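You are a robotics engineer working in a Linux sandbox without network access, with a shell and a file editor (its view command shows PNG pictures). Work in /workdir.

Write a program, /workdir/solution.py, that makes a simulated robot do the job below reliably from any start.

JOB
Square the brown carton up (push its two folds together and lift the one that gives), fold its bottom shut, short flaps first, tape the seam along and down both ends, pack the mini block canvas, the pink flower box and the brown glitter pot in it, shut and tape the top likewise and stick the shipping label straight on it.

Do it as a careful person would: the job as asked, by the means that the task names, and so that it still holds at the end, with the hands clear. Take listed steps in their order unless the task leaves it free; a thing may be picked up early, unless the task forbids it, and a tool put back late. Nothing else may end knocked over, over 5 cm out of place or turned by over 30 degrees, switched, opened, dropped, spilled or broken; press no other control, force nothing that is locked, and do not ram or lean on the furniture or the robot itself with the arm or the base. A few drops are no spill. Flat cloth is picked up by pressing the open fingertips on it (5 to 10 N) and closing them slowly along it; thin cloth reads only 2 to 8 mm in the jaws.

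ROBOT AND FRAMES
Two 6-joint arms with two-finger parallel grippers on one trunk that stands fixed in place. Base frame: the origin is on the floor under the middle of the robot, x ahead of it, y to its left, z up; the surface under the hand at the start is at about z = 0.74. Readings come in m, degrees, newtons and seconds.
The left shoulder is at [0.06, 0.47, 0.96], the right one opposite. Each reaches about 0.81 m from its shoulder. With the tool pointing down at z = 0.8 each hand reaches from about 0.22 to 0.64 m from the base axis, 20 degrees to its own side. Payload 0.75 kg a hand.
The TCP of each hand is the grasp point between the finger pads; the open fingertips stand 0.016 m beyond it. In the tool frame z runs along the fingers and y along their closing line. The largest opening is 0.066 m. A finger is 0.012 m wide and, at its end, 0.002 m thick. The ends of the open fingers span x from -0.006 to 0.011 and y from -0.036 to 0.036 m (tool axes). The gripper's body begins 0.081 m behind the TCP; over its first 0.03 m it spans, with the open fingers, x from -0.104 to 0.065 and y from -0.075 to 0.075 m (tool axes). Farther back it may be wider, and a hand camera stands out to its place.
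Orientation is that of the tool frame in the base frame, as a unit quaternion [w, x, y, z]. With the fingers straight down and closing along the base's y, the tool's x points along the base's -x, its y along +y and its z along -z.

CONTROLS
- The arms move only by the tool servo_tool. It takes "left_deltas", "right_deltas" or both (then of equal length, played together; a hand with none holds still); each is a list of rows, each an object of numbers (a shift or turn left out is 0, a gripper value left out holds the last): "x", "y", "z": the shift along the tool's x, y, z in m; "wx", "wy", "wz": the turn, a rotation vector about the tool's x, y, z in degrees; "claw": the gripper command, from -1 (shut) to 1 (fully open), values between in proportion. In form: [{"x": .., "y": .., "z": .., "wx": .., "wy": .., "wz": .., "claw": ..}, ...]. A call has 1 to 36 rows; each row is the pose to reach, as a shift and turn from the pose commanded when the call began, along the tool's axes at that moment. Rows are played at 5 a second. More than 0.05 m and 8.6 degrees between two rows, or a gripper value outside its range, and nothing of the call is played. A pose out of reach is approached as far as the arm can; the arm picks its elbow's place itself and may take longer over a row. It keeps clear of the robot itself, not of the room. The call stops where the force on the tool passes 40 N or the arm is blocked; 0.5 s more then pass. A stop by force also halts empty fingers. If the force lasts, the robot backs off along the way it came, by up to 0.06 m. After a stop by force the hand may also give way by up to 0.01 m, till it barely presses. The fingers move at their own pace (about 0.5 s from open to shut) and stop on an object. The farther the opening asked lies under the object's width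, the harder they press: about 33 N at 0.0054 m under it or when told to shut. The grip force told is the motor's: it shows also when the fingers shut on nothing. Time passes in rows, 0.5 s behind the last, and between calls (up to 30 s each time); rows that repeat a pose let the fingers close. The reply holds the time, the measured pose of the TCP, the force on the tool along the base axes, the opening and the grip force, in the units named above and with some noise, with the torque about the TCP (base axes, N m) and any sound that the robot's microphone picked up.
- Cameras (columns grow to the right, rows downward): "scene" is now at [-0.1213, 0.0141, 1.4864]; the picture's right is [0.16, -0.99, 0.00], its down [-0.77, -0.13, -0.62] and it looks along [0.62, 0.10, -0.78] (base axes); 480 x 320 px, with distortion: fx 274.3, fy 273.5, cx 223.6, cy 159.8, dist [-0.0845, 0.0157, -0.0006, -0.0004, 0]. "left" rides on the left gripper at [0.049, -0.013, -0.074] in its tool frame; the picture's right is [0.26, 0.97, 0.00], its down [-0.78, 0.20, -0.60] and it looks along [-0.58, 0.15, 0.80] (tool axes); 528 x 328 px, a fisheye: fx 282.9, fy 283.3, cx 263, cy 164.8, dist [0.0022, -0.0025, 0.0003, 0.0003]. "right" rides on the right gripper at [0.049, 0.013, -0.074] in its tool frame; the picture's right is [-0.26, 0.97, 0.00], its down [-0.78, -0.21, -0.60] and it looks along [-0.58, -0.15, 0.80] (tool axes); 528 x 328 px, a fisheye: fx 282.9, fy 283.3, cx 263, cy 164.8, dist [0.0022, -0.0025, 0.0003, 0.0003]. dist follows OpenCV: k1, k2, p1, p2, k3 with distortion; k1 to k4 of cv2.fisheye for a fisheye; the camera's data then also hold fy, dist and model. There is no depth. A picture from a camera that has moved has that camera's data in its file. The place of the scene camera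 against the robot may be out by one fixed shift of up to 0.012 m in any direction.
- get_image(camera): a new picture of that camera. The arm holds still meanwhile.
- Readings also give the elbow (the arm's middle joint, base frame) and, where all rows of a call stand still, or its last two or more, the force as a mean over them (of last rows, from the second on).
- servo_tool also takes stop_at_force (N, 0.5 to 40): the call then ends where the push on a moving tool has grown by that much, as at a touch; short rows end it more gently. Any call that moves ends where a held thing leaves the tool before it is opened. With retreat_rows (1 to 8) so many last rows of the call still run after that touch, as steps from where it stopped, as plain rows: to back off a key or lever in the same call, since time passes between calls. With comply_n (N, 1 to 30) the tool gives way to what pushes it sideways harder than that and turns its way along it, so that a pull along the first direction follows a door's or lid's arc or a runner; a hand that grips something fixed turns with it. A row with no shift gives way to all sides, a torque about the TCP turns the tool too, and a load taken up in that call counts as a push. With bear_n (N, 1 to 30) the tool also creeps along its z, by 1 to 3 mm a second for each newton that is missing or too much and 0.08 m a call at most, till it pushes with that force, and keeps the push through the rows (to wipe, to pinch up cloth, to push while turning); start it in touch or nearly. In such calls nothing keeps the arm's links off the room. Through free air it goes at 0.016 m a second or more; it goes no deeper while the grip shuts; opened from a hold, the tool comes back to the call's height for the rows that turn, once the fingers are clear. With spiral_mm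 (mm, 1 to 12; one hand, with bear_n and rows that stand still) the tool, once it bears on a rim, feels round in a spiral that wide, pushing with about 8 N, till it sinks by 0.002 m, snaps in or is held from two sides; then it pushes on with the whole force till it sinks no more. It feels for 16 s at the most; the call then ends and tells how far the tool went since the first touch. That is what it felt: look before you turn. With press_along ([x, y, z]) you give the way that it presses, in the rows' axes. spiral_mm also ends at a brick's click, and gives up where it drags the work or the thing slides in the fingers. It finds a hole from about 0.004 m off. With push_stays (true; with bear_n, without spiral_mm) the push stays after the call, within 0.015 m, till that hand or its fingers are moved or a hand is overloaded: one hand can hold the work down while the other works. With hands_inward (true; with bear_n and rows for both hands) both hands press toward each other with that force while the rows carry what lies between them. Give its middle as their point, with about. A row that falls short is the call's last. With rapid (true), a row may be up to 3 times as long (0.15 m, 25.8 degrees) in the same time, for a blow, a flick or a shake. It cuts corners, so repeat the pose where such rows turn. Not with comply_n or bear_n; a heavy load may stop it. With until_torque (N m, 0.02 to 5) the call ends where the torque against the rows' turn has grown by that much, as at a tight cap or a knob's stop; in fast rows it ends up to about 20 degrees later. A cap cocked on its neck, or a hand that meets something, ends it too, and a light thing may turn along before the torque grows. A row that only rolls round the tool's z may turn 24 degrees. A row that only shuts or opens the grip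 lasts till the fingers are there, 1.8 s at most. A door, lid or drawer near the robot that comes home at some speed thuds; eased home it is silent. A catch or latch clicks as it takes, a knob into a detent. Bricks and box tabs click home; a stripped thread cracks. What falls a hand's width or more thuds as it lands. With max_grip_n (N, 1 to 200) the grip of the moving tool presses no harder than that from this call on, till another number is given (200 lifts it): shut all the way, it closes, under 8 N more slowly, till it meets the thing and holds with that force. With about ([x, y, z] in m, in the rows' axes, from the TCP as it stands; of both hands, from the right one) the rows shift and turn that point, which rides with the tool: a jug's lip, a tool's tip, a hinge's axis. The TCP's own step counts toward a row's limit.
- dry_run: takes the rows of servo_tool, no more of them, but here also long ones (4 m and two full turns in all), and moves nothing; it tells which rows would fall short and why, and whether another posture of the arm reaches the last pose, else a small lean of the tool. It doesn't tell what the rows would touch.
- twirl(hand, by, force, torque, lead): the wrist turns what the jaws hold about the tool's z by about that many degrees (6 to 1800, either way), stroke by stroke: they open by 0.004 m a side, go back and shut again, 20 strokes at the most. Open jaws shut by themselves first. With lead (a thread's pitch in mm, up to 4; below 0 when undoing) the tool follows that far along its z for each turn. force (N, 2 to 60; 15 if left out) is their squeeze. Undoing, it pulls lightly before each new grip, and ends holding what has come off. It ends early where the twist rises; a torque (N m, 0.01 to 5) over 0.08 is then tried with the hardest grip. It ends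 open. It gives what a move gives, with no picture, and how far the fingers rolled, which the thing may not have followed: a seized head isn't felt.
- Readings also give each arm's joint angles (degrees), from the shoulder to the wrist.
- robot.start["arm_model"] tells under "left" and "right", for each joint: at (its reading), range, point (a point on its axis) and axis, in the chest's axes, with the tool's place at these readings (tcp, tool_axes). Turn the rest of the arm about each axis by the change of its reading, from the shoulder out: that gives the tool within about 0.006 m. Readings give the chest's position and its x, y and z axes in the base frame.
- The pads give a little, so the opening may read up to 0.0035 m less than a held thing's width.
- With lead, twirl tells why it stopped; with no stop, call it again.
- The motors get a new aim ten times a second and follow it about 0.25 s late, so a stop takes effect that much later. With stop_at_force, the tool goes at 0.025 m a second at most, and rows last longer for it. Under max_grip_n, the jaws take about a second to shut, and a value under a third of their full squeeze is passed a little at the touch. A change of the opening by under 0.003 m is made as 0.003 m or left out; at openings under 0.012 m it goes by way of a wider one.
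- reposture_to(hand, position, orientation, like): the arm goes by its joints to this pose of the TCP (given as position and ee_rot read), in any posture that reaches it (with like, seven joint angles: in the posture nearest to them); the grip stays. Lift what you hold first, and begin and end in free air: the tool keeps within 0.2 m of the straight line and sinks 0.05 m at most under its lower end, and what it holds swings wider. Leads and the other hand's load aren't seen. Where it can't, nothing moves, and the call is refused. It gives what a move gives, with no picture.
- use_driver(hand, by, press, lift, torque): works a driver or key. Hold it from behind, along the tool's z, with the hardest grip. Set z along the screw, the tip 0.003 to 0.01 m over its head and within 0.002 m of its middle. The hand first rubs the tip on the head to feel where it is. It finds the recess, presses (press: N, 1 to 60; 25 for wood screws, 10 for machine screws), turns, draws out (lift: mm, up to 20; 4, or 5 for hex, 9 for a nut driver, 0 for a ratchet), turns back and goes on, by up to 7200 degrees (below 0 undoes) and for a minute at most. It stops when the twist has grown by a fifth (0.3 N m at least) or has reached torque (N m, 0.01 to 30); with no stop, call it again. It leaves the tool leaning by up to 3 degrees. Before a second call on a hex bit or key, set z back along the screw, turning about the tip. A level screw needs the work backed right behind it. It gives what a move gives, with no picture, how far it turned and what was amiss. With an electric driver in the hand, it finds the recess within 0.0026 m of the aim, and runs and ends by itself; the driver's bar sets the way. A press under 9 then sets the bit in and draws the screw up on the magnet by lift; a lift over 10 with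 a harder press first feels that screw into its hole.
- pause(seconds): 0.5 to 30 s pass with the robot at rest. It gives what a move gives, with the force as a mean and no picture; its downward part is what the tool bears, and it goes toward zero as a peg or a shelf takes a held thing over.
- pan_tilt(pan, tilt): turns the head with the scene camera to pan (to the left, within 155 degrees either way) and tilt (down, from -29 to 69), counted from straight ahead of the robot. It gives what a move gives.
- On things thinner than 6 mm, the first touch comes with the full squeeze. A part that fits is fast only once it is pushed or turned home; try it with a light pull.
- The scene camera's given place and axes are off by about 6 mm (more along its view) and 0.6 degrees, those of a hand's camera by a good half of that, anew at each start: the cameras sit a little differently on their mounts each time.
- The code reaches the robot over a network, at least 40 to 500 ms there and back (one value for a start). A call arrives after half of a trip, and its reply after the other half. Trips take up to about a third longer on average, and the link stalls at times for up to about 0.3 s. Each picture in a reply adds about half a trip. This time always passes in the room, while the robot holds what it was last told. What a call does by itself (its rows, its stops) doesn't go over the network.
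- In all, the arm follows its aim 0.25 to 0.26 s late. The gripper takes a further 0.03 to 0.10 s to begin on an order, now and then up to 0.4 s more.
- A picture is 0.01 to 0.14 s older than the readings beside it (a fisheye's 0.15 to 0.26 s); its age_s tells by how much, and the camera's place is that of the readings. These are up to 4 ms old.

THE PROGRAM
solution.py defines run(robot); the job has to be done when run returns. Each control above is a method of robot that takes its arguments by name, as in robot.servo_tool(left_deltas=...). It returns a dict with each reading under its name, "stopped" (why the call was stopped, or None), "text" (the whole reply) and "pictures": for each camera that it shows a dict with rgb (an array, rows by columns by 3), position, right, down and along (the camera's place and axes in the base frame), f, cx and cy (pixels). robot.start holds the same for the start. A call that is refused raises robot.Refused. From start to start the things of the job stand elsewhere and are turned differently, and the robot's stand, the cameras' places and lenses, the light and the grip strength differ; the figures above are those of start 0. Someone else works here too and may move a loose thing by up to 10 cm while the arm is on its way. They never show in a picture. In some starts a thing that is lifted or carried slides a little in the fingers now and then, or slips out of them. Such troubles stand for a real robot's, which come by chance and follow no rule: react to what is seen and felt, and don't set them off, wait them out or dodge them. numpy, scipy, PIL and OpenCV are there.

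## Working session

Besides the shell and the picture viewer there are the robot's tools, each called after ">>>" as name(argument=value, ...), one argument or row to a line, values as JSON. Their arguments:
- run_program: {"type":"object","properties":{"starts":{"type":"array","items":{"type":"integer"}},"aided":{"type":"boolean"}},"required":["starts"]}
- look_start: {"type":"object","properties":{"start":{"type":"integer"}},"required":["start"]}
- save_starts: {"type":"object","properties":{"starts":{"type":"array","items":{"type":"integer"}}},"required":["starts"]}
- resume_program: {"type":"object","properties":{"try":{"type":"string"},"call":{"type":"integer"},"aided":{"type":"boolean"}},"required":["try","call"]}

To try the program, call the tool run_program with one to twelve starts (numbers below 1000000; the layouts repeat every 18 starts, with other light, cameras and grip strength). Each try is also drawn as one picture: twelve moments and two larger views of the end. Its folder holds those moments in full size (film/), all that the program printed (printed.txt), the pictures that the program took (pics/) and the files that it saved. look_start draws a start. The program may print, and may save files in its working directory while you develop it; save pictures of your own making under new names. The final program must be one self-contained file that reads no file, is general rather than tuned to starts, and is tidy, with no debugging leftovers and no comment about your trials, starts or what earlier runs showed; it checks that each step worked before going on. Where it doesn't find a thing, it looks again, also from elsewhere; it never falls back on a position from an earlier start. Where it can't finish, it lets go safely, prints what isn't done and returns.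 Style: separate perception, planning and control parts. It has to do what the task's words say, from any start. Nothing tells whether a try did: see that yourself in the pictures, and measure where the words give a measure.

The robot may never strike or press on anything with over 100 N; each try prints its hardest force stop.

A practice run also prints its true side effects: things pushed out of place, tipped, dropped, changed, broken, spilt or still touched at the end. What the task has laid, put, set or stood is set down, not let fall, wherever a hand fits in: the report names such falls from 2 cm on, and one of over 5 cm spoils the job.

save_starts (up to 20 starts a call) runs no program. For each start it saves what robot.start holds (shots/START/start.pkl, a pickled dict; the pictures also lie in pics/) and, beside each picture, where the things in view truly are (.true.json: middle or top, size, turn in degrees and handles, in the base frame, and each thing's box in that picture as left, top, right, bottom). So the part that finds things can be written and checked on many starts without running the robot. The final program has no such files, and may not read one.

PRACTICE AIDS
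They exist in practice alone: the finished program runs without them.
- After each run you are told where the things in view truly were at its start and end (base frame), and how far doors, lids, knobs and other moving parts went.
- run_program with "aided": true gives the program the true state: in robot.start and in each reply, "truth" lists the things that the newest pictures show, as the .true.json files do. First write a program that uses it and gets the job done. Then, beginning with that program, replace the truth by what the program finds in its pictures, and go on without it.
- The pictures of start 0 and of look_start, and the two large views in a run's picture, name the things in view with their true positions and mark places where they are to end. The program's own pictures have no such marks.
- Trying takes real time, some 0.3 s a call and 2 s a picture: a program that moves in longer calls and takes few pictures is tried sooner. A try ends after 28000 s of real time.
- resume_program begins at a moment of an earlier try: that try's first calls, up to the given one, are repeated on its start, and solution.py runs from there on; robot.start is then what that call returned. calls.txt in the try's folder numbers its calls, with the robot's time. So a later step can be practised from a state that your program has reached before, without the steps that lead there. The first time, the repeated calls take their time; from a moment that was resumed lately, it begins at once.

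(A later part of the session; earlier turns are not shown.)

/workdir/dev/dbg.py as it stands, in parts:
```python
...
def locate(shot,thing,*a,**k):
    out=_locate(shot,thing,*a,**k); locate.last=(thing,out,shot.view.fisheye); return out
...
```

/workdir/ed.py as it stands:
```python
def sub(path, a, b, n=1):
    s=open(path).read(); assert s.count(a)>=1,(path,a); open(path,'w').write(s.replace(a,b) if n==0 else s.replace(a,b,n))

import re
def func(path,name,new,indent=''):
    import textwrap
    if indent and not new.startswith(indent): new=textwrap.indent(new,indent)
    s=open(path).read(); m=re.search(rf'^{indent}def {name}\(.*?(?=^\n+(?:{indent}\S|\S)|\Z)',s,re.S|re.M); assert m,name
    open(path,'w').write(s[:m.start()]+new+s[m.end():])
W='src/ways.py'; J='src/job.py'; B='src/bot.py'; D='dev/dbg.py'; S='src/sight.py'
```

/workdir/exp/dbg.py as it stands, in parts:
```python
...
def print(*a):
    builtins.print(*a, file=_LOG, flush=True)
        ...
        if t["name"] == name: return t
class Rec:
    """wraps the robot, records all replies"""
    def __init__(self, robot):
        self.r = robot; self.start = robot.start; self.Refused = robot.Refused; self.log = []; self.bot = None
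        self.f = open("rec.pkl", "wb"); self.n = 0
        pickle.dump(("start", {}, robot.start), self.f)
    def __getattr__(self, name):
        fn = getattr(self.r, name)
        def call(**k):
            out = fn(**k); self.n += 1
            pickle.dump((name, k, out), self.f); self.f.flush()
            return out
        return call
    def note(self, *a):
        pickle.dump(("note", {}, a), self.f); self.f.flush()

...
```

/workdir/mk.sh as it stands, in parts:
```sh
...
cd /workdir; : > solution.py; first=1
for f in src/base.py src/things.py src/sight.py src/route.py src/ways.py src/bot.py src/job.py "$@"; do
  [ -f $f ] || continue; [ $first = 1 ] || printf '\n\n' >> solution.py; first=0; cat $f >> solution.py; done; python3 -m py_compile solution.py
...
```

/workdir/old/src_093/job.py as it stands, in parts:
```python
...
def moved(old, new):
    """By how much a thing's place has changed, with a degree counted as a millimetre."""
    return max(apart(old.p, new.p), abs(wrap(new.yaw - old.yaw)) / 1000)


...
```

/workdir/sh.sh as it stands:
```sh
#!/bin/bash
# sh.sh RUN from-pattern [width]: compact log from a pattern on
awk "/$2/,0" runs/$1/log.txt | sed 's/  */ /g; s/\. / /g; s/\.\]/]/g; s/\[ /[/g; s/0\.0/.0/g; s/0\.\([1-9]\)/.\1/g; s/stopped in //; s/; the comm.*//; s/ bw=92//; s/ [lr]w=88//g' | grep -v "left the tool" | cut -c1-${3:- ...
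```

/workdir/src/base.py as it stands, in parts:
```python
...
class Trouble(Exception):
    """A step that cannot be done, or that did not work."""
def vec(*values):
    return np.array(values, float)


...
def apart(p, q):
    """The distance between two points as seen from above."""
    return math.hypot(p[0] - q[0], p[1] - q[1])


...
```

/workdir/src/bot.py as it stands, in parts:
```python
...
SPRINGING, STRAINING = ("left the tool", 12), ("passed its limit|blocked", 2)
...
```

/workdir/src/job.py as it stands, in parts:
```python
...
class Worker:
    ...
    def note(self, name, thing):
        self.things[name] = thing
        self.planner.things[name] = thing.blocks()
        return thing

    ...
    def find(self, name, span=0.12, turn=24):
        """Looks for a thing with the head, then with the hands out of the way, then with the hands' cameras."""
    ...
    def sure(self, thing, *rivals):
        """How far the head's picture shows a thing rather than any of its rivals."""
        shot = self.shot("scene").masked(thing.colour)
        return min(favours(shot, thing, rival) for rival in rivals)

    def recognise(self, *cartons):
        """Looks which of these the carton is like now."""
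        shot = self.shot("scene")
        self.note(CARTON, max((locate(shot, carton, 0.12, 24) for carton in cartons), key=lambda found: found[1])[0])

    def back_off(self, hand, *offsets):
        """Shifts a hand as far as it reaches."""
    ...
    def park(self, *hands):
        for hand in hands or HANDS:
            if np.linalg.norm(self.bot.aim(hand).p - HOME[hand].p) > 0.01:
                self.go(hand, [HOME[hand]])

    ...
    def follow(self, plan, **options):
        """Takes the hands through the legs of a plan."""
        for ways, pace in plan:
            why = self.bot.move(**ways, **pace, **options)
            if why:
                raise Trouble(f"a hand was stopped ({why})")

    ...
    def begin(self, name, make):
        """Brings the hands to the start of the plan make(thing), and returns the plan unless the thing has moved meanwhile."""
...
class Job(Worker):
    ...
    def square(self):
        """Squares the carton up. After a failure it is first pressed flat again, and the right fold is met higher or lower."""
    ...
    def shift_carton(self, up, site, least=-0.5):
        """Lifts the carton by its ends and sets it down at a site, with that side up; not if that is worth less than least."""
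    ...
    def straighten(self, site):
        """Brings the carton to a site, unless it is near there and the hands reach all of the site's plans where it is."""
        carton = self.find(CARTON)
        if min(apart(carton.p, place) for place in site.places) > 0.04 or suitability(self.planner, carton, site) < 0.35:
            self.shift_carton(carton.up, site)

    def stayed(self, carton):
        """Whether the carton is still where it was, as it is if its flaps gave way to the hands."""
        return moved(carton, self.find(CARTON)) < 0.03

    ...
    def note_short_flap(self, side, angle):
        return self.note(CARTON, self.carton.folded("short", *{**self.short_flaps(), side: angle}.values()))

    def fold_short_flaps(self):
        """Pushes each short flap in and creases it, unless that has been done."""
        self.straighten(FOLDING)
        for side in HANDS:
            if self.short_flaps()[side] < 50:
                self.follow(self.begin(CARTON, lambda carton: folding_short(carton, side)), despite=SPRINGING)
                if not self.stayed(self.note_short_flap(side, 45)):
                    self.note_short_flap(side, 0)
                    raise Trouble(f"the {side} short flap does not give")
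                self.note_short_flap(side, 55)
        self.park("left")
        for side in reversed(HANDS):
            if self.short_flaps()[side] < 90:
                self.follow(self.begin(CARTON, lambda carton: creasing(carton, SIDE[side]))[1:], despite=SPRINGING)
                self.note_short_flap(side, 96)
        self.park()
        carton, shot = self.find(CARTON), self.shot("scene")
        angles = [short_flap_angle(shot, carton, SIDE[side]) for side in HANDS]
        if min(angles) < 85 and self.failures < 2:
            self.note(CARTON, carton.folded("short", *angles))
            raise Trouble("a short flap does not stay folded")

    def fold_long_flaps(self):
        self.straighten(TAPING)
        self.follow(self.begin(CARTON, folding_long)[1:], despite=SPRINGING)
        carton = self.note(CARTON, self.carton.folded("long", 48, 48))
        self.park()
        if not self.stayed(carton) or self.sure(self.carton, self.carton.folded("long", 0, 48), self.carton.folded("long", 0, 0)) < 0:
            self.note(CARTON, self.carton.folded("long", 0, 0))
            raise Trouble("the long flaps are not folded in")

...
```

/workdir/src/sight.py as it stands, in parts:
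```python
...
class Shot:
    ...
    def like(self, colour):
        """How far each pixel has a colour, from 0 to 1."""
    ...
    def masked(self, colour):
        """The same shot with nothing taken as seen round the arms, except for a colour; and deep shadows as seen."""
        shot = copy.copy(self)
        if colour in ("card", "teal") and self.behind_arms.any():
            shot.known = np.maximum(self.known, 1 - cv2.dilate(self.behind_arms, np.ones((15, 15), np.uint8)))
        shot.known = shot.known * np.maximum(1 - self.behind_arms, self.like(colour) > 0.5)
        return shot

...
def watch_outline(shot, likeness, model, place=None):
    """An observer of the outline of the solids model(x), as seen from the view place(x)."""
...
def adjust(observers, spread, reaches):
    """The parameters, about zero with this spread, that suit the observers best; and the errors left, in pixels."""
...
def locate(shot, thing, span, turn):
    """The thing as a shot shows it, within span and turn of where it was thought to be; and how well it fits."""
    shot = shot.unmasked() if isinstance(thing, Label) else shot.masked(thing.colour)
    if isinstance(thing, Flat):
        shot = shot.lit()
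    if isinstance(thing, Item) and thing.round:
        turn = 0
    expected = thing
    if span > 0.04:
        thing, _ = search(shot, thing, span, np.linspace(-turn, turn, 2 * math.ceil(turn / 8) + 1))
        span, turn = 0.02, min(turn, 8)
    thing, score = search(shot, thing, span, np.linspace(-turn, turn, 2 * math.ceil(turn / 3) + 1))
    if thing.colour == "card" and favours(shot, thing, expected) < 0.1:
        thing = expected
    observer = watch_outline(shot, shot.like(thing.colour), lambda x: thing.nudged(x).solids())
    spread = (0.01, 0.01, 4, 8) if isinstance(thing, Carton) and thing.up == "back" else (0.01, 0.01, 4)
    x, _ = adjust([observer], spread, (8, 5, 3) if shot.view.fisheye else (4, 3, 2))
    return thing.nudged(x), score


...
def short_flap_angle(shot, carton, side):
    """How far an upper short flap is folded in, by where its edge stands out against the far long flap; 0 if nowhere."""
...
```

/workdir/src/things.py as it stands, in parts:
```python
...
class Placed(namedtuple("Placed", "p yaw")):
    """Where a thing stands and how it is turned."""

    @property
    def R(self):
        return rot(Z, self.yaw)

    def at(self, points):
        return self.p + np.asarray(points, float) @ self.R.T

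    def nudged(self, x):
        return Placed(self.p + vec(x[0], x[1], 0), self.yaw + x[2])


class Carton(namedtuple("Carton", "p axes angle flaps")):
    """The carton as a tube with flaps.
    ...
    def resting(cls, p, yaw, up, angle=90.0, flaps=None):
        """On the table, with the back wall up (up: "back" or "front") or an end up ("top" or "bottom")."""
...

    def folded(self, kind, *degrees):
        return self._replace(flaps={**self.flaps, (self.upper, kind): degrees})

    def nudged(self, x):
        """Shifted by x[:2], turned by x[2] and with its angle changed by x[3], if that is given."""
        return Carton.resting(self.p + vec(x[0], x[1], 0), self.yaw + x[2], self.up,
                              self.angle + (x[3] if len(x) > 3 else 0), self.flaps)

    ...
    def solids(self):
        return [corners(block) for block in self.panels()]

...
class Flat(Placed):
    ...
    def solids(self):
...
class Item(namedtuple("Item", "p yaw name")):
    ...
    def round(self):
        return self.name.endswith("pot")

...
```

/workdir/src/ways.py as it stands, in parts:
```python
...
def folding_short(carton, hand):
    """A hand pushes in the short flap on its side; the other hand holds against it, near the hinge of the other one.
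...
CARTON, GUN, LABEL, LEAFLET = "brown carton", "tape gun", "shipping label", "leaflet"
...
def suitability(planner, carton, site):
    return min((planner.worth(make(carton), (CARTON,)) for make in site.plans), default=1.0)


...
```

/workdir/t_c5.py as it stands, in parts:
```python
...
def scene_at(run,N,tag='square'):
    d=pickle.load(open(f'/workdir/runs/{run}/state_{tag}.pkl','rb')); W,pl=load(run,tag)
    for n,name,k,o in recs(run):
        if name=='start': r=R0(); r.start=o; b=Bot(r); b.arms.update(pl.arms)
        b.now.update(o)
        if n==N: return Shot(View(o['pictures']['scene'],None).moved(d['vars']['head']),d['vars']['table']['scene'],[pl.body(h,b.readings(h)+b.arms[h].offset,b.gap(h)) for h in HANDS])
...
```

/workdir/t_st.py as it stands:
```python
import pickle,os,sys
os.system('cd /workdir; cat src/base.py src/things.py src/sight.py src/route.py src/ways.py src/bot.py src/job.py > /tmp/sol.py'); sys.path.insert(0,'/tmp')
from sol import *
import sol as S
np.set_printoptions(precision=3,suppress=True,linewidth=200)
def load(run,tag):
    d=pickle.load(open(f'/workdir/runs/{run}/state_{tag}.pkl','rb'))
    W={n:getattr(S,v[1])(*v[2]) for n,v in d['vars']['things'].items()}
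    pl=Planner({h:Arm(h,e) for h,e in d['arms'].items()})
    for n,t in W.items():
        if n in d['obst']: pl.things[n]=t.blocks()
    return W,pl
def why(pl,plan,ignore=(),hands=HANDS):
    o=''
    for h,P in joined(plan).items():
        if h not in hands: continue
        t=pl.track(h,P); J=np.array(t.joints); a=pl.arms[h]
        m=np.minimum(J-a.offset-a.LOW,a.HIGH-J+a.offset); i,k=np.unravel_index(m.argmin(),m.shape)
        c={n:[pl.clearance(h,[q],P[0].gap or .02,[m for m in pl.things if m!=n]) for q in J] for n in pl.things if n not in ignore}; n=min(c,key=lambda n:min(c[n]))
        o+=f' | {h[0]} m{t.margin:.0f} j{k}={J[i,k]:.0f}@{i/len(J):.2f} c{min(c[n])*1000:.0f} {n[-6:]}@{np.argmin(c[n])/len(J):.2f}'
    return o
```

```bash
cd /workdir && sed -n '/^def descent/,$p' src/ways.py
```

```text
def descent(tilt):
    """The way down the left end. The lower the gun's handle is, the harder the jaws can press its roller on."""
    return [(0.14, -0.016, tilt + 4, 0, 0, 0.003), (ROLLED, -0.018, tilt, 0, 0, 0.003),
            *((ROLLED, z, tilt, -5, 0, 0.004) for z in (-0.018, -0.018, -0.021, -0.029, -0.037, -0.045, -0.052))]


def taping(carton, slip, tilt=26):
    """The gun's whole way. It goes down the left end twice, the second time with the jaws pried."""
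    *coming, cut, leave = TAPE_WAY.values()
    ways = [(way, 0) for way in coming] + [(descent(tilt), 0), (descent(tilt), MOST_PRY), (cut, 0), (leave, 0)]
    return [leg(right=[rolling(carton, Gun.held(*slip, pry), *place) for place in way]) for way, pry in ways]


def sealing(carton):
    """What the hands have to reach while the seam is taped."""
    return [leg(left=[holding_shut(carton, 0), holding_corner(carton, 0)])] + taping(carton, ZERO)


def laying_down(gun, slide, droop, turn):
    """The gun is set down; if its nose has sunk, that touches first and the table raises it."""
    pose = holding_gun(Gun.held(slide, 0, turn), gun)
    rise = 0.2 * sin(max(0.0, droop))
    return [leg(right=shifted(pose, Z * (rise + 0.05))), leg(right=shifted(pose, Z * (rise + 0.015)), step=0.015),
            leg(right=pose, step=0.006, hold=2)]


LABEL_BITES = 0.016, 0.011, 0.006, 0.001


def taking_label(label, skew, bite=LABEL_BITES[0]):
    """The left hand's fingers go above and below the free end of the label, at skew to it, and then draw it off its feeder."""
    def pose(inward, z=0.0, gap=None):
        return tip_at(label.at((inward - Label.HALF[0], 0, z)), tool(label.yaw + skew, 74, 90), SHUT_TIP, gap)

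    return [leg(left=pose(-0.05, 0.05, 0.025)), leg(left=pose(-0.02), hold=1), leg(left=pose(bite), step=0.008, hold=2),
            leg(left=[pose(0, 0.005), pose(-0.03, 0.01), pose(-0.09, 0.02), pose(-0.1, 0.1)], step=0.008)]


def label_on(carton):
    """The label in its place, lengthwise on the near long flap."""
    return Label(carton.at(0, -0.03, LID), carton.yaw)


def labelling(label, skew=0):
    """The left hand lays the label down, far end first; the right hand holds it while the left one lets go, and presses it on."""
    def laying(s, z, lean, gap=None):
        return tip_at(label.at((s, 0, z)), tool(label.yaw + 180 + skew, lean, 90), SHUT_TIP, gap)

    def holding(s, z, force=0.0):
        return tip_at(label.at((s, 0, z + 0.004)), tool(label.yaw - 30, 26, -30), OPEN_TIP, 0.04, -Z * force)

    def dabbing(s, z, force=0.0):
        return tip_at(label.at((s, 0, z)), tool(label.yaw, 5), OPEN_TIP, 0.04, -Z * force)

    return [leg(laying(0.05, 0.11, 70), holding(-0.1, 0.1)),
            leg(left=[laying(0.033, 0.07, 70), laying(0.033, 0.055, 70), laying(0.038, 0.04, 70), laying(0.042, 0.025, 68),
                      laying(0.044, 0.012, 65)], step=0.008, hold=1),
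            leg(right=holding(-0.045, 0.05)), leg(right=[holding(-0.04, 0.004), holding(-0.04, -0.001, 9)], step=0.008, hold=2),
            leg(left=[laying(0.044, 0.012, 65, 0.012)] * 3 + [laying(0.075, 0.012, 65), laying(0.12, 0.06, 65)], step=0.008),
            leg(laying(0.2, 0.12, 65), holding(-0.04, 0.03)),
            *(leg(right=[dabbing(s, 0.014), dabbing(s, 0.004), *[dabbing(s, -0.001, 6)] * 3, dabbing(s, 0.014)], step=0.008)
              for s in np.linspace(-0.048, 0.048, 6)),
            leg(right=dabbing(0.048, 0.1))]


# ======================================================================================
# Planning: where the work is done
# ======================================================================================

CARTON, GUN, LABEL, LEAFLET = "brown carton", "tape gun", "shipping label", "leaflet"
ITEMS = tuple(Item.SIZES)
SQUARING_GOAL, LYING_SPOT = vec(0.40, -0.06, TABLE), vec(0.41, -0.18, TABLE)
# Places for the carton (x, y and yaw), and the plans that the hands have to reach there.
Site = namedtuple("Site", "places plans")
FOLDING = Site(list(itertools.product((0.385, 0.4), (-0.185, -0.17), (98, 95, 101))), [folding])
TAPING = Site(list(itertools.product((0.382,), (-0.205, -0.192, -0.218), (113, 110, 116))), [folding_long, sealing])
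LYING = Site(list(itertools.product((0.42, 0.405), (-0.185, -0.17, -0.155), (94, 90, 98))), [righting])
PACKING = Site(FOLDING.places, [lambda carton, name=name: stowing(carton, Item(ZERO, 0, name)) for name in ITEMS[:2]])
LABELLING = Site(TAPING.places + FOLDING.places, [lambda carton: labelling(label_on(carton))])
OUT_OF_THE_WAY = [(apart((x, y), (0.36, 0.14)), vec(x, y, TABLE), yaw) for x in (0.34, 0.38, 0.42, 0.46)
                  for y in np.arange(0.12, 0.34, 0.04) for yaw in (-20, -60)]
RELAY_ROOM = [Block.spanning((0.28, -0.04, TABLE), (0.40, 0.07, 1.0))]
WORK_ROOM = [Block.spanning((0.25, -0.32, TABLE), (0.55, -0.015, 1.0)),
             Block.spanning((-0.14, -0.10, 0), (0.17, 0.10, 0.2)).placed(vec(0.39, -0.18, TABLE), rot(Z, 112))]


def nearness(blocks, others):
    points = np.vstack([block.points(0.02) for block in blocks])
    return min(other.distance(points).min() for other in others)


def moved(old, new):
    """By how much a thing's place has changed, with a degree counted as a millimetre."""
    return max(apart(old.p, new.p), abs(wrap(new.yaw - old.yaw)) / 1000)


def leeway(item, swept, hand):
    """How far an item stays off the blocks that the carton sweeps and the points that a hand passes."""
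    return min(item.blocks()[0].distance(hand).min() - 0.006, nearness(item.blocks(), swept + WORK_ROOM))


def clearing(planner, flat, items):
    """Where to slide the flat carton before it is squared up; and the room needed for both, as arguments for leeway."""
    def cost_of(goal):
        return 0.2 * (goal is not flat) + moved(flat, goal) + max(0.0, abs(goal.yaw - 90) - 10) / 15

    fixed = planner.blocks(ignore=("table", CARTON) + ITEMS)
    best, top = None, -np.inf
    goals = [Flat(vec(x, y, TABLE), yaw) for x in (0.39, 0.41, 0.43) for y in np.arange(-0.23, -0.1, 0.02) for yaw in (86, 95)]
    for goal in sorted([flat] + goals, key=cost_of):
        cost, by = cost_of(goal), vec(*(goal.p - flat.p)[:2], goal.yaw - flat.yaw)
        if 1 - cost <= top + 0.05:
            break
        swept = [flat.nudged(by * t).blocks()[0] for t in (0.25, 0.5, 0.75, 1)] if by.any() else []
        if swept and any(nearness(swept, [block]) < min(0.012, nearness(flat.blocks(), [block]) - 0.001) for block in fixed):
            continue
        for spot in (0, 0.03, -0.03):
            plan = squaring(goal, spot, SQUARING_GOAL)
            value = planner.worth(plan, ("table", CARTON) + ITEMS, top + cost) - cost - abs(spot)
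            if value > top:
                line = planner.track("left", joined(plan)["left"]).joints[::2]
                room = swept, np.vstack([planner.body("left", q, FOLD_GAPS["left"])[0] for q in line])
                value -= 0.3 * sum(leeway(item, *room) < 0.008 for item in items)
                if value > top:
                    best, top = (goal, room), value
    if best is None:
        raise Trouble("there is no room to square the carton up")
    return best


def suitability(planner, carton, site):
    return min((planner.worth(make(carton), (CARTON,)) for make in site.plans), default=1.0)


def away_from(item):
    """Places for the upright carton that leave room to take an item, the roomiest first."""
    def room(place):
        return nearness(item.blocks(), Carton.resting(vec(*place[:2], 0), place[2], "top").blocks())

    return Site(sorted(itertools.product((0.385, 0.42), (-0.24, -0.225, -0.21), (85, 98, 111)), key=room, reverse=True)[:9], [])


def best_hug(planner, carton, up, site):
    """How best to set the carton down at a site, with that side up: the worth, and the arguments for hugging."""
    goals = [Carton.resting(vec(x, y, 0), yaw, up, 90, carton.flaps) for x, y, yaw in site.places]
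    costs = [k / 50 - min(0.6, suitability(planner, goal, site)) for k, goal in enumerate(goals)]
    options = [(cost - min(costs) + (left + right - 16) / 25, goal, left, right)
               for cost, goal in zip(costs, goals) for left in (6, 14)[:1 + (up == carton.up)] for right in (10, 13, 16)]
    return planner.best(options, lambda *how: hugging(carton, *how), (CARTON,))


def grasp_options(item, turns=(0, 180)):
    turns = np.arange(0, 360, 30) if item.round else turns
    tilts = {0: 0.0, 8: 0.3, -8: 0.3, 16: 0.45, -16: 0.45}
    return [(lean / 150 + cost, turn, lean, tilt) for turn in turns for lean in (10, 22, 35) for tilt, cost in tilts.items()]


def moving(planner, hand, item, places):
    """How best to move an item to one of the places (cost, point, yaw): its worth, the item there and the grasp."""
    def plan(goal, *how):
        return picking(hand, item, *how) + carrying(hand, item, goal, *how)

    others = planner.blocks(ignore=("table", "platform", item.name))
    grasps = [(cost + 1 - planner.worth(picking(hand, item, *how), (item.name,)), *how) for cost, *how in grasp_options(item)]
    options = []
    for cost, turn, lean, tilt in sorted(grasps)[:4]:
        for extra, p, yaw in places:
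            goal = item._replace(p=p, yaw=yaw - turn)
            room = nearness(goal.blocks(), others)
            if room > 0.01:
                options.append((cost + extra + max(0.0, 0.03 - room) * 20, goal, turn, lean, tilt))
    if not options:
        raise Trouble(f"there is no room to put the {item.name}")
    return planner.best(options, plan, (item.name,))


def relays(planner, item):
    """Places where the left hand can leave an item for the right one: their cost, point and yaw."""
    places = [(vec(x, y, TABLE), yaw) for x in (0.335, 0.31, 0.36) for y in (0.015, 0.03, 0.0) for yaw in (15, 0)]
    worth = [planner.worth(picking("right", item._replace(p=p, yaw=yaw), 0, STOWING_LEAN), ITEMS) for p, yaw in places]
    return [(1 - value + k / 100, p, yaw) for k, (value, (p, yaw)) in enumerate(zip(worth, places)) if value > 0]
```

```bash
cd /workdir && ls runs/126_start56 | head -5; cat t_c5.py | head -30; grep -h "recognised" runs/11[1-5]*/log.txt runs/12[36]*/log.txt | awk '{for(i=1;i<=NF;i++) if($i~/^tilt/){t=substr($i,5)+0; k=$3" "(t>20?"WRONG":"ok"); c[k]++}} END{for(k in c) print k,c[k]}'; grep -h -A1 "recognised n=... top" runs/11[1-5]*/log.txt runs/12[36]*/log.txt | grep "see" | grep -v ltf | grep -o " s0\.[0-9]*" | sort | uniq -c | tr '\n' ' '; python3 - <<'E'
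from PIL import Image
im=Image.open('/workdir/runs/126_start56/film.png'); print(im.size)
E
```

```text
calls.txt
film.png
log.txt
printed.txt
solution.py
from t_cal2 import *
def scene_at(run,N,tag='square'):
    d=pickle.load(open(f'/workdir/runs/{run}/state_{tag}.pkl','rb')); W,pl=load(run,tag)
    for n,name,k,o in recs(run):
        if name=='start': r=R0(); r.start=o; b=Bot(r); b.arms.update(pl.arms)
        b.now.update(o)
        if n==N: return Shot(View(o['pictures']['scene'],None).moved(d['vars']['head']),d['vars']['table']['scene'],[pl.body(h,b.readings(h)+b.arms[h].offset,b.gap(h)) for h in HANDS])
if __name__=='__main__':
    ims=[]
    for run,N,f in(('115_start24',54,Flat(vec(.378,-.08,TABLE),90.5)),('115_start45',165,Flat(vec(.382,-.262,TABLE),90))):
        sh=scene_at(run,N); g,sc=locate(sh,f,.12,24); print(g,sc,favours(sh,g,f))
        im=draw(sh,sh.view,g.solids()); im=draw(sh,sh.view,f.solids(),im,(0,255,0))
        ims.append(cv2.resize(im[140:280,120:400],None,fx=2.6,fy=2.6))
    cv2.imwrite('v/a.png',np.hstack(ims)[...,::-1])
top WRONG 1
bottom ok 124
back ok 45
front ok 37
bottom WRONG 1
front WRONG 2
top ok 71
(1280, 1000)
```

View /workdir/runs/126_start56/film.png

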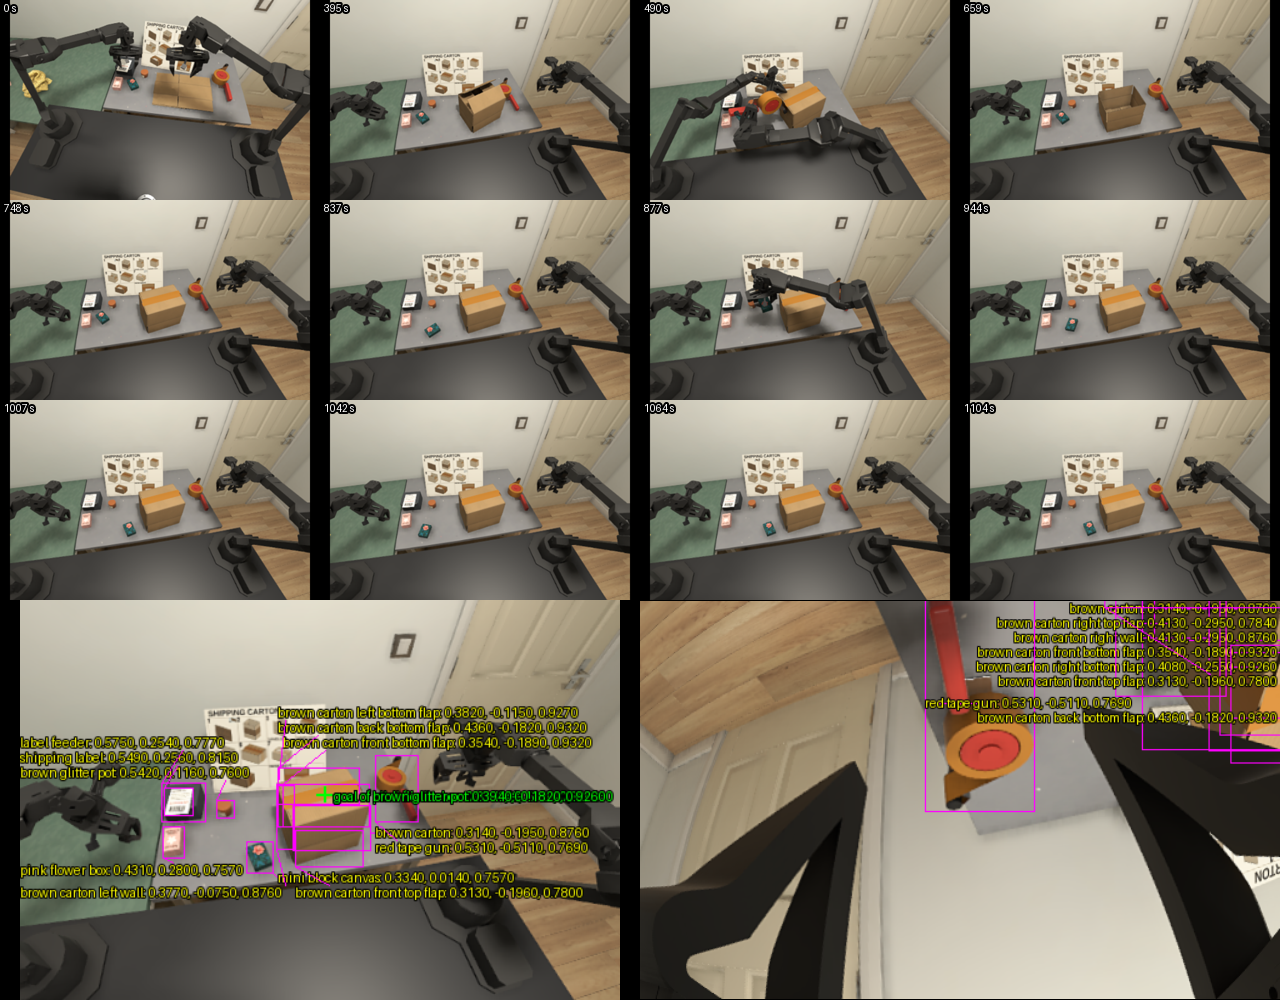

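```bash
cd /workdir && grep -n "def recs" -A10 t_cal2.py; cat > t_sh2.py <<'E'
from t_c5 import *
import time
def angle_of(shot,c):
    shot=shot.masked('card')
    obs=watch_outline(shot,shot.like('card'),lambda x:c.nudged(x).solids())
    x,e=adjust([obs],(0.015,0.015,8,10),(8,6,4,3,2)); return c.nudged(x),e
for N,f in((131,(0,0)),(134,(0,0)),(140,(45,0)),(144,(45,0)),(150,(45,45)),(153,(0,0))):
    sh=scene_at('126_start46',N)
    c=Carton.resting(vec(.385,-.186,0),95,'bottom').folded('short',*f)
    g,s=locate(sh,c,.12,24); h,e=angle_of(sh,g)
    t=time.time(); k,s2=max((locate(sh,c._replace(angle=a),.12,60) for a in (60,75,90,105,120)),key=lambda v:v[1]); k,e2=angle_of(sh,k)
    print(N,g.p[:2],round(g.yaw),round(s,2),'| free',h.p[:2],round(h.yaw),round(h.angle),len(e),np.mean(e).round(2),'| rec',k.p[:2],round(k.yaw),round(k.angle),round(s2,2),f'{time.time()-t:.1f}s','flap',short_flap_angle(sh,h,1),short_flap_angle(sh,h,-1))
E
python3 t_sh2.py
```

```text
3:def recs(run):
4-    f=open(f'/workdir/runs/{run}/rec.pkl','rb'); n=0
5-    while True:
6-        try: name,k,o=pickle.load(f)
7-        except Exception: return
8-        if name=='note': continue
9-        n+=name!='start'
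10-        yield n,name,k,o
11-class R0: pass
12-def setup(run):
13-    d=pickle.load(open(f'/workdir/runs/{run}/state_square.pkl','rb')); tab=d['vars']['table']; views={h:[] for h in HANDS}; scenes=[]
131 [ 0.385 -0.186] 95 0.87 | free [ 0.385 -0.187] 95 89 162 0.42 | rec [ 0.385 -0.187] 95 89 0.87 0.4s flap 84.0 0.0
134 [ 0.385 -0.186] 95 0.8 | free [ 0.385 -0.186] 95 90 138 0.45 | rec [ 0.385 -0.186] 95 90 0.8 0.4s flap 0.0 0.0
140 [ 0.367 -0.184] 105 0.72 | free [ 0.369 -0.195] 105 80 142 0.46 | rec [ 0.369 -0.195] 105 80 0.79 0.4s flap 0.0 0.0
144 [ 0.373 -0.209] 105 0.7 | free [ 0.369 -0.196] 105 80 133 0.42 | rec [ 0.369 -0.195] 105 80 0.78 0.4s flap 0.0 0.0
150 [ 0.465 -0.144] 67 0.58 | free [ 0.461 -0.142] 67 90 97 0.82 | rec [ 0.482 -0.165] 27 121 0.7 0.4s flap 0.0 81.0
153 [ 0.464 -0.144] 67 0.56 | free [ 0.461 -0.142] 66 91 101 0.85 | rec [ 0.439 -0.163] 148 63 0.81 0.4s flap 0.0 78.0
```

```bash
cd /workdir && python3 - <<'E'
from ed import *
T='src/things.py'
sub(T,'''    def folded(self, kind, *degrees):''','''    @property
    def limp(self):
        """Whether there are no folded flaps yet to keep it square."""
        return min(self.flaps[-1, "short"]) < 50

    def folded(self, kind, *degrees):''')
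sub(S,'''isinstance(thing, Carton) and thing.up == "back" else''','''isinstance(thing, Carton) and thing.limp else''')
sub(J,'''    def recognise(self, *cartons):
        """Looks which of these the carton is like now."""
        shot = self.shot("scene")
        self.note(CARTON, max((locate(shot, carton, 0.12, 24) for carton in cartons), key=lambda found: found[1])[0])
''','''    def recognise(self, *cartons):
        """Looks which of these the carton is like now. Their outlines are much alike, so in doubt it has the side up that it should."""
        shot, up = self.shot("scene"), getattr(self.carton, "up", None)
        fits = [locate(shot, carton, 0.12, 32) for carton in cartons]
        return self.note(CARTON, max(fits, key=lambda fit: fit[1] + 0.06 * (up in ("front", "top") and fit[0].up == up))[0])
''')
sub(J,'''        if min(apart(carton.p, place) for place in site.places) > 0.04 or suitability(self.planner, carton, site) < 0.35:
            self.shift_carton(carton.up, site)
''','''        astray = min(apart(carton.p, place) for place in site.places) > 0.04
        if astray or abs(carton.angle - 90) > 5 or suitability(self.planner, carton, site) < 0.35:
            self.shift_carton(carton.up, site)
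''')
sub(J,'''        """Brings the carton to a site, unless it is near there and the hands reach all of the site's plans where it is."""''',
'''        """Brings the carton to a site, which also squares it, unless it stands square and near there with the site's plans in reach."""''')
sub(J,'''    def fold_short_flaps(self):''','''    def push_short_flap(self, side):
        """Pushes a short flap in; where it jams, the carton shears or slides instead."""
        self.follow(self.begin(CARTON, lambda carton: folding_short(carton, side)), despite=SPRINGING)
        old = self.note_short_flap(side, 45)
        carton = self.recognise(*(old._replace(angle=angle) for angle in ((60, 75, 90, 105, 120) if old.limp else [90])))
        if moved(old, carton) > 0.04 or abs(carton.angle - 89) > 5:
            self.note_short_flap(side, 0)
            raise Trouble(f"the {side} short flap does not give")
        self.note(CARTON, carton._replace(angle=90))
        self.note_short_flap(side, 55)

    def fold_short_flaps(self):''')
sub(J,'''                self.follow(self.begin(CARTON, lambda carton: folding_short(carton, side)), despite=SPRINGING)
                if not self.stayed(self.note_short_flap(side, 45)):
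                    self.note_short_flap(side, 0)
                    raise Trouble(f"the {side} short flap does not give")
                self.note_short_flap(side, 55)
''','''                self.push_short_flap(side)
''')
sub(J,'''        carton = self.note(CARTON, self.carton.folded("long", 48, 48))
        self.park()
        if not self.stayed(carton) or self.sure(self.carton, self.carton.folded("long", 0, 48), self.carton.folded("long", 0, 0)) < 0:
            self.note(CARTON, self.carton.folded("long", 0, 0))
''','''        old = self.note(CARTON, self.carton.folded("long", 48, 48))
        self.park()
        carton = self.find(CARTON)
        doubt = 0.3 * (moved(old, carton) > 0.03)
        if self.sure(carton, carton.folded("long", 0, 48), carton.folded("long", 0, 0)) < doubt:
            self.note(CARTON, carton.folded("long", 0, 0))
''')
sub(D,'''        self.f = open("rec.pkl", "wb"); self.n''','''        self.f = Parts(); self.n''')
sub(D,'''class Rec:''','''class Parts:
    def __init__(self): self.k = 0; self.f = open("rec.00", "wb")
    def write(self, b): self.f.write(b)
    def flush(self):
        self.f.flush()
        if self.f.tell() > 35e6: self.k += 1; self.f.close(); self.f = open(f"rec.{self.k:02d}", "wb")
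class Rec:''')
E
grep -n "stayed" src/job.py; cat > join.sh <<'E'
#!/bin/bash
# join.sh RUNNUMBER: joins the parts of the records into rec.pkl
for d in runs/$1_*; do cat $d/rec.[0-9][0-9] > $d/rec.pkl; done
E
chmod +x join.sh; grep -h -B1 "sure" runs/11[1-5]*/log.txt runs/12[36]*/log.txt runs/107_start4/log.txt| grep sure | grep "Bf" | awk '{print ($0~/tf/?"top":"bot"), int($2*10)/10}' | sort | uniq -c | tr '\n' ';'; ./sh.sh 107_start4 "== fold_long" 120 | head -14
```

```text
380:    def stayed(self, carton):
579:        if not self.stayed(self.carton):
     14 bot 0.4;     13 bot 0.5;     14 bot 0.6;      2 bot 0.7;      1 top 0.3;      6 top 0.5;     17 top 0.6;     11 top 0.7;== fold_long_flaps t=392 n=192
 see n=193 carton [.394 -.185] 93 s.85 err[-2 5 -1] -1 tilt0 lBf=96 rBf=96
 see n=194 carton [.394 -.185] 93 s.85 err[-2 5 -1] -1 tilt0 lBf=96 rBf=96
 hug bottom suit.7 1.0 [.382 -.197] 113 [6, 10] 2s
 see n=195 carton [.394 -.185] 93 s.85 err[-2 5 -1] -1 tilt0 lBf=96 rBf=96
 see n=198 carton [.394 -.185] 93 s.82 err[-2 4 -1] -1 tilt0 lBf=96 rBf=96
 recognised n=210 bottom [.381 -.202] 115 a90 err[-3 3 -1] 2 tilt0 lBf=93 rBf=96
 see n=211 carton [.381 -.201] 115 s.79 err[-3 3 -1] 1 tilt0 lBf=93 rBf=96
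 see n=214 carton [.381 -.202] 115 s.62 err[-3 2 -1] 1 tilt0 lBf=93 rBf=96
 see n=224 carton [.343 -.239] 131 s.65 err[-2 2 -1] 1 tilt0 fBf=52 lBf=92 rBf=95
TROUBLE n=224 t=470 the long flaps do not give
 recovered n=224
 see n=225 carton [.343 -.239] 131 s.65 err[-2 2 -1] 1 tilt0 fBf=52 lBf=92 rBf=95
 see n=226 carton [.343 -.239] 130 s.65 err[-2 3 -1] 1 tilt0 fBf=52 lBf=92 rBf=95
```

```bash
cd /workdir && ls && wc -l src/*.py
```

```text
__pycache__
all.sh
an1.py
an2.py
an3.py
an4.py
an5.py
an6.py
build.sh
calib_design.py
calls.py
chk.py
data.py
dev
e.py
ed.py
exp
fe.py
fitc.py
fitj.py
grab.py
join.sh
last.sh
lay.py
lg.sh
log.txt
mk.sh
mont.py
old
pics
r3.py
r4.py
r5.py
r6.py
reach.py
reach2.py
res.sh
res2.sh
runs
sh.sh
sheet.py
shots
show.sh
sim.py
solution.py
src
start0
t.sh
t_arms.py
t_at.py
t_c3.py
t_c4.py
t_c5.py
t_c6.py
t_cal.py
t_cal2.py
t_cal3.py
t_cal4.py
t_cal5.py
t_can.py
t_can2.py
t_dim.py
t_drag.py
t_ex.py
t_ex2.py
t_ex3.py
t_ex4.py
t_ex5.py
t_find.py
t_fing.py
t_fl.py
t_flap.py
t_free.py
t_g5.py
t_gap.py
t_gun.py
t_gun2.py
t_gun3.py
t_gun4.py
t_hh.py
t_hug.py
t_in.py
t_lab.py
t_lead.py
t_lead2.py
t_lt.py
t_lw.py
t_m2.py
t_map.py
t_mask.py
t_ov.py
t_pick.py
t_plan.py
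t_plan2.py
t_plan3.py
t_plan4.py
t_plan5.py
t_rec.py
t_room.py
t_room2.py
t_rt.py
t_rt2.py
t_seam.py
t_seam2.py
t_seam3.py
t_seat.py
t_seat2.py
t_seat3.py
t_see.py
t_see2.py
t_see3.py
t_sh.py
t_sh2.py
t_shot.py
t_sq.py
t_st.py
t_tail.py
t_x.py
t_x2.py
tl.sh
tools.py
tt.py
v
   263 src/base.py
   198 src/bot.py
   741 src/job.py
   162 src/route.py
   387 src/sight.py
   276 src/things.py
   505 src/ways.py
  2532 total
```

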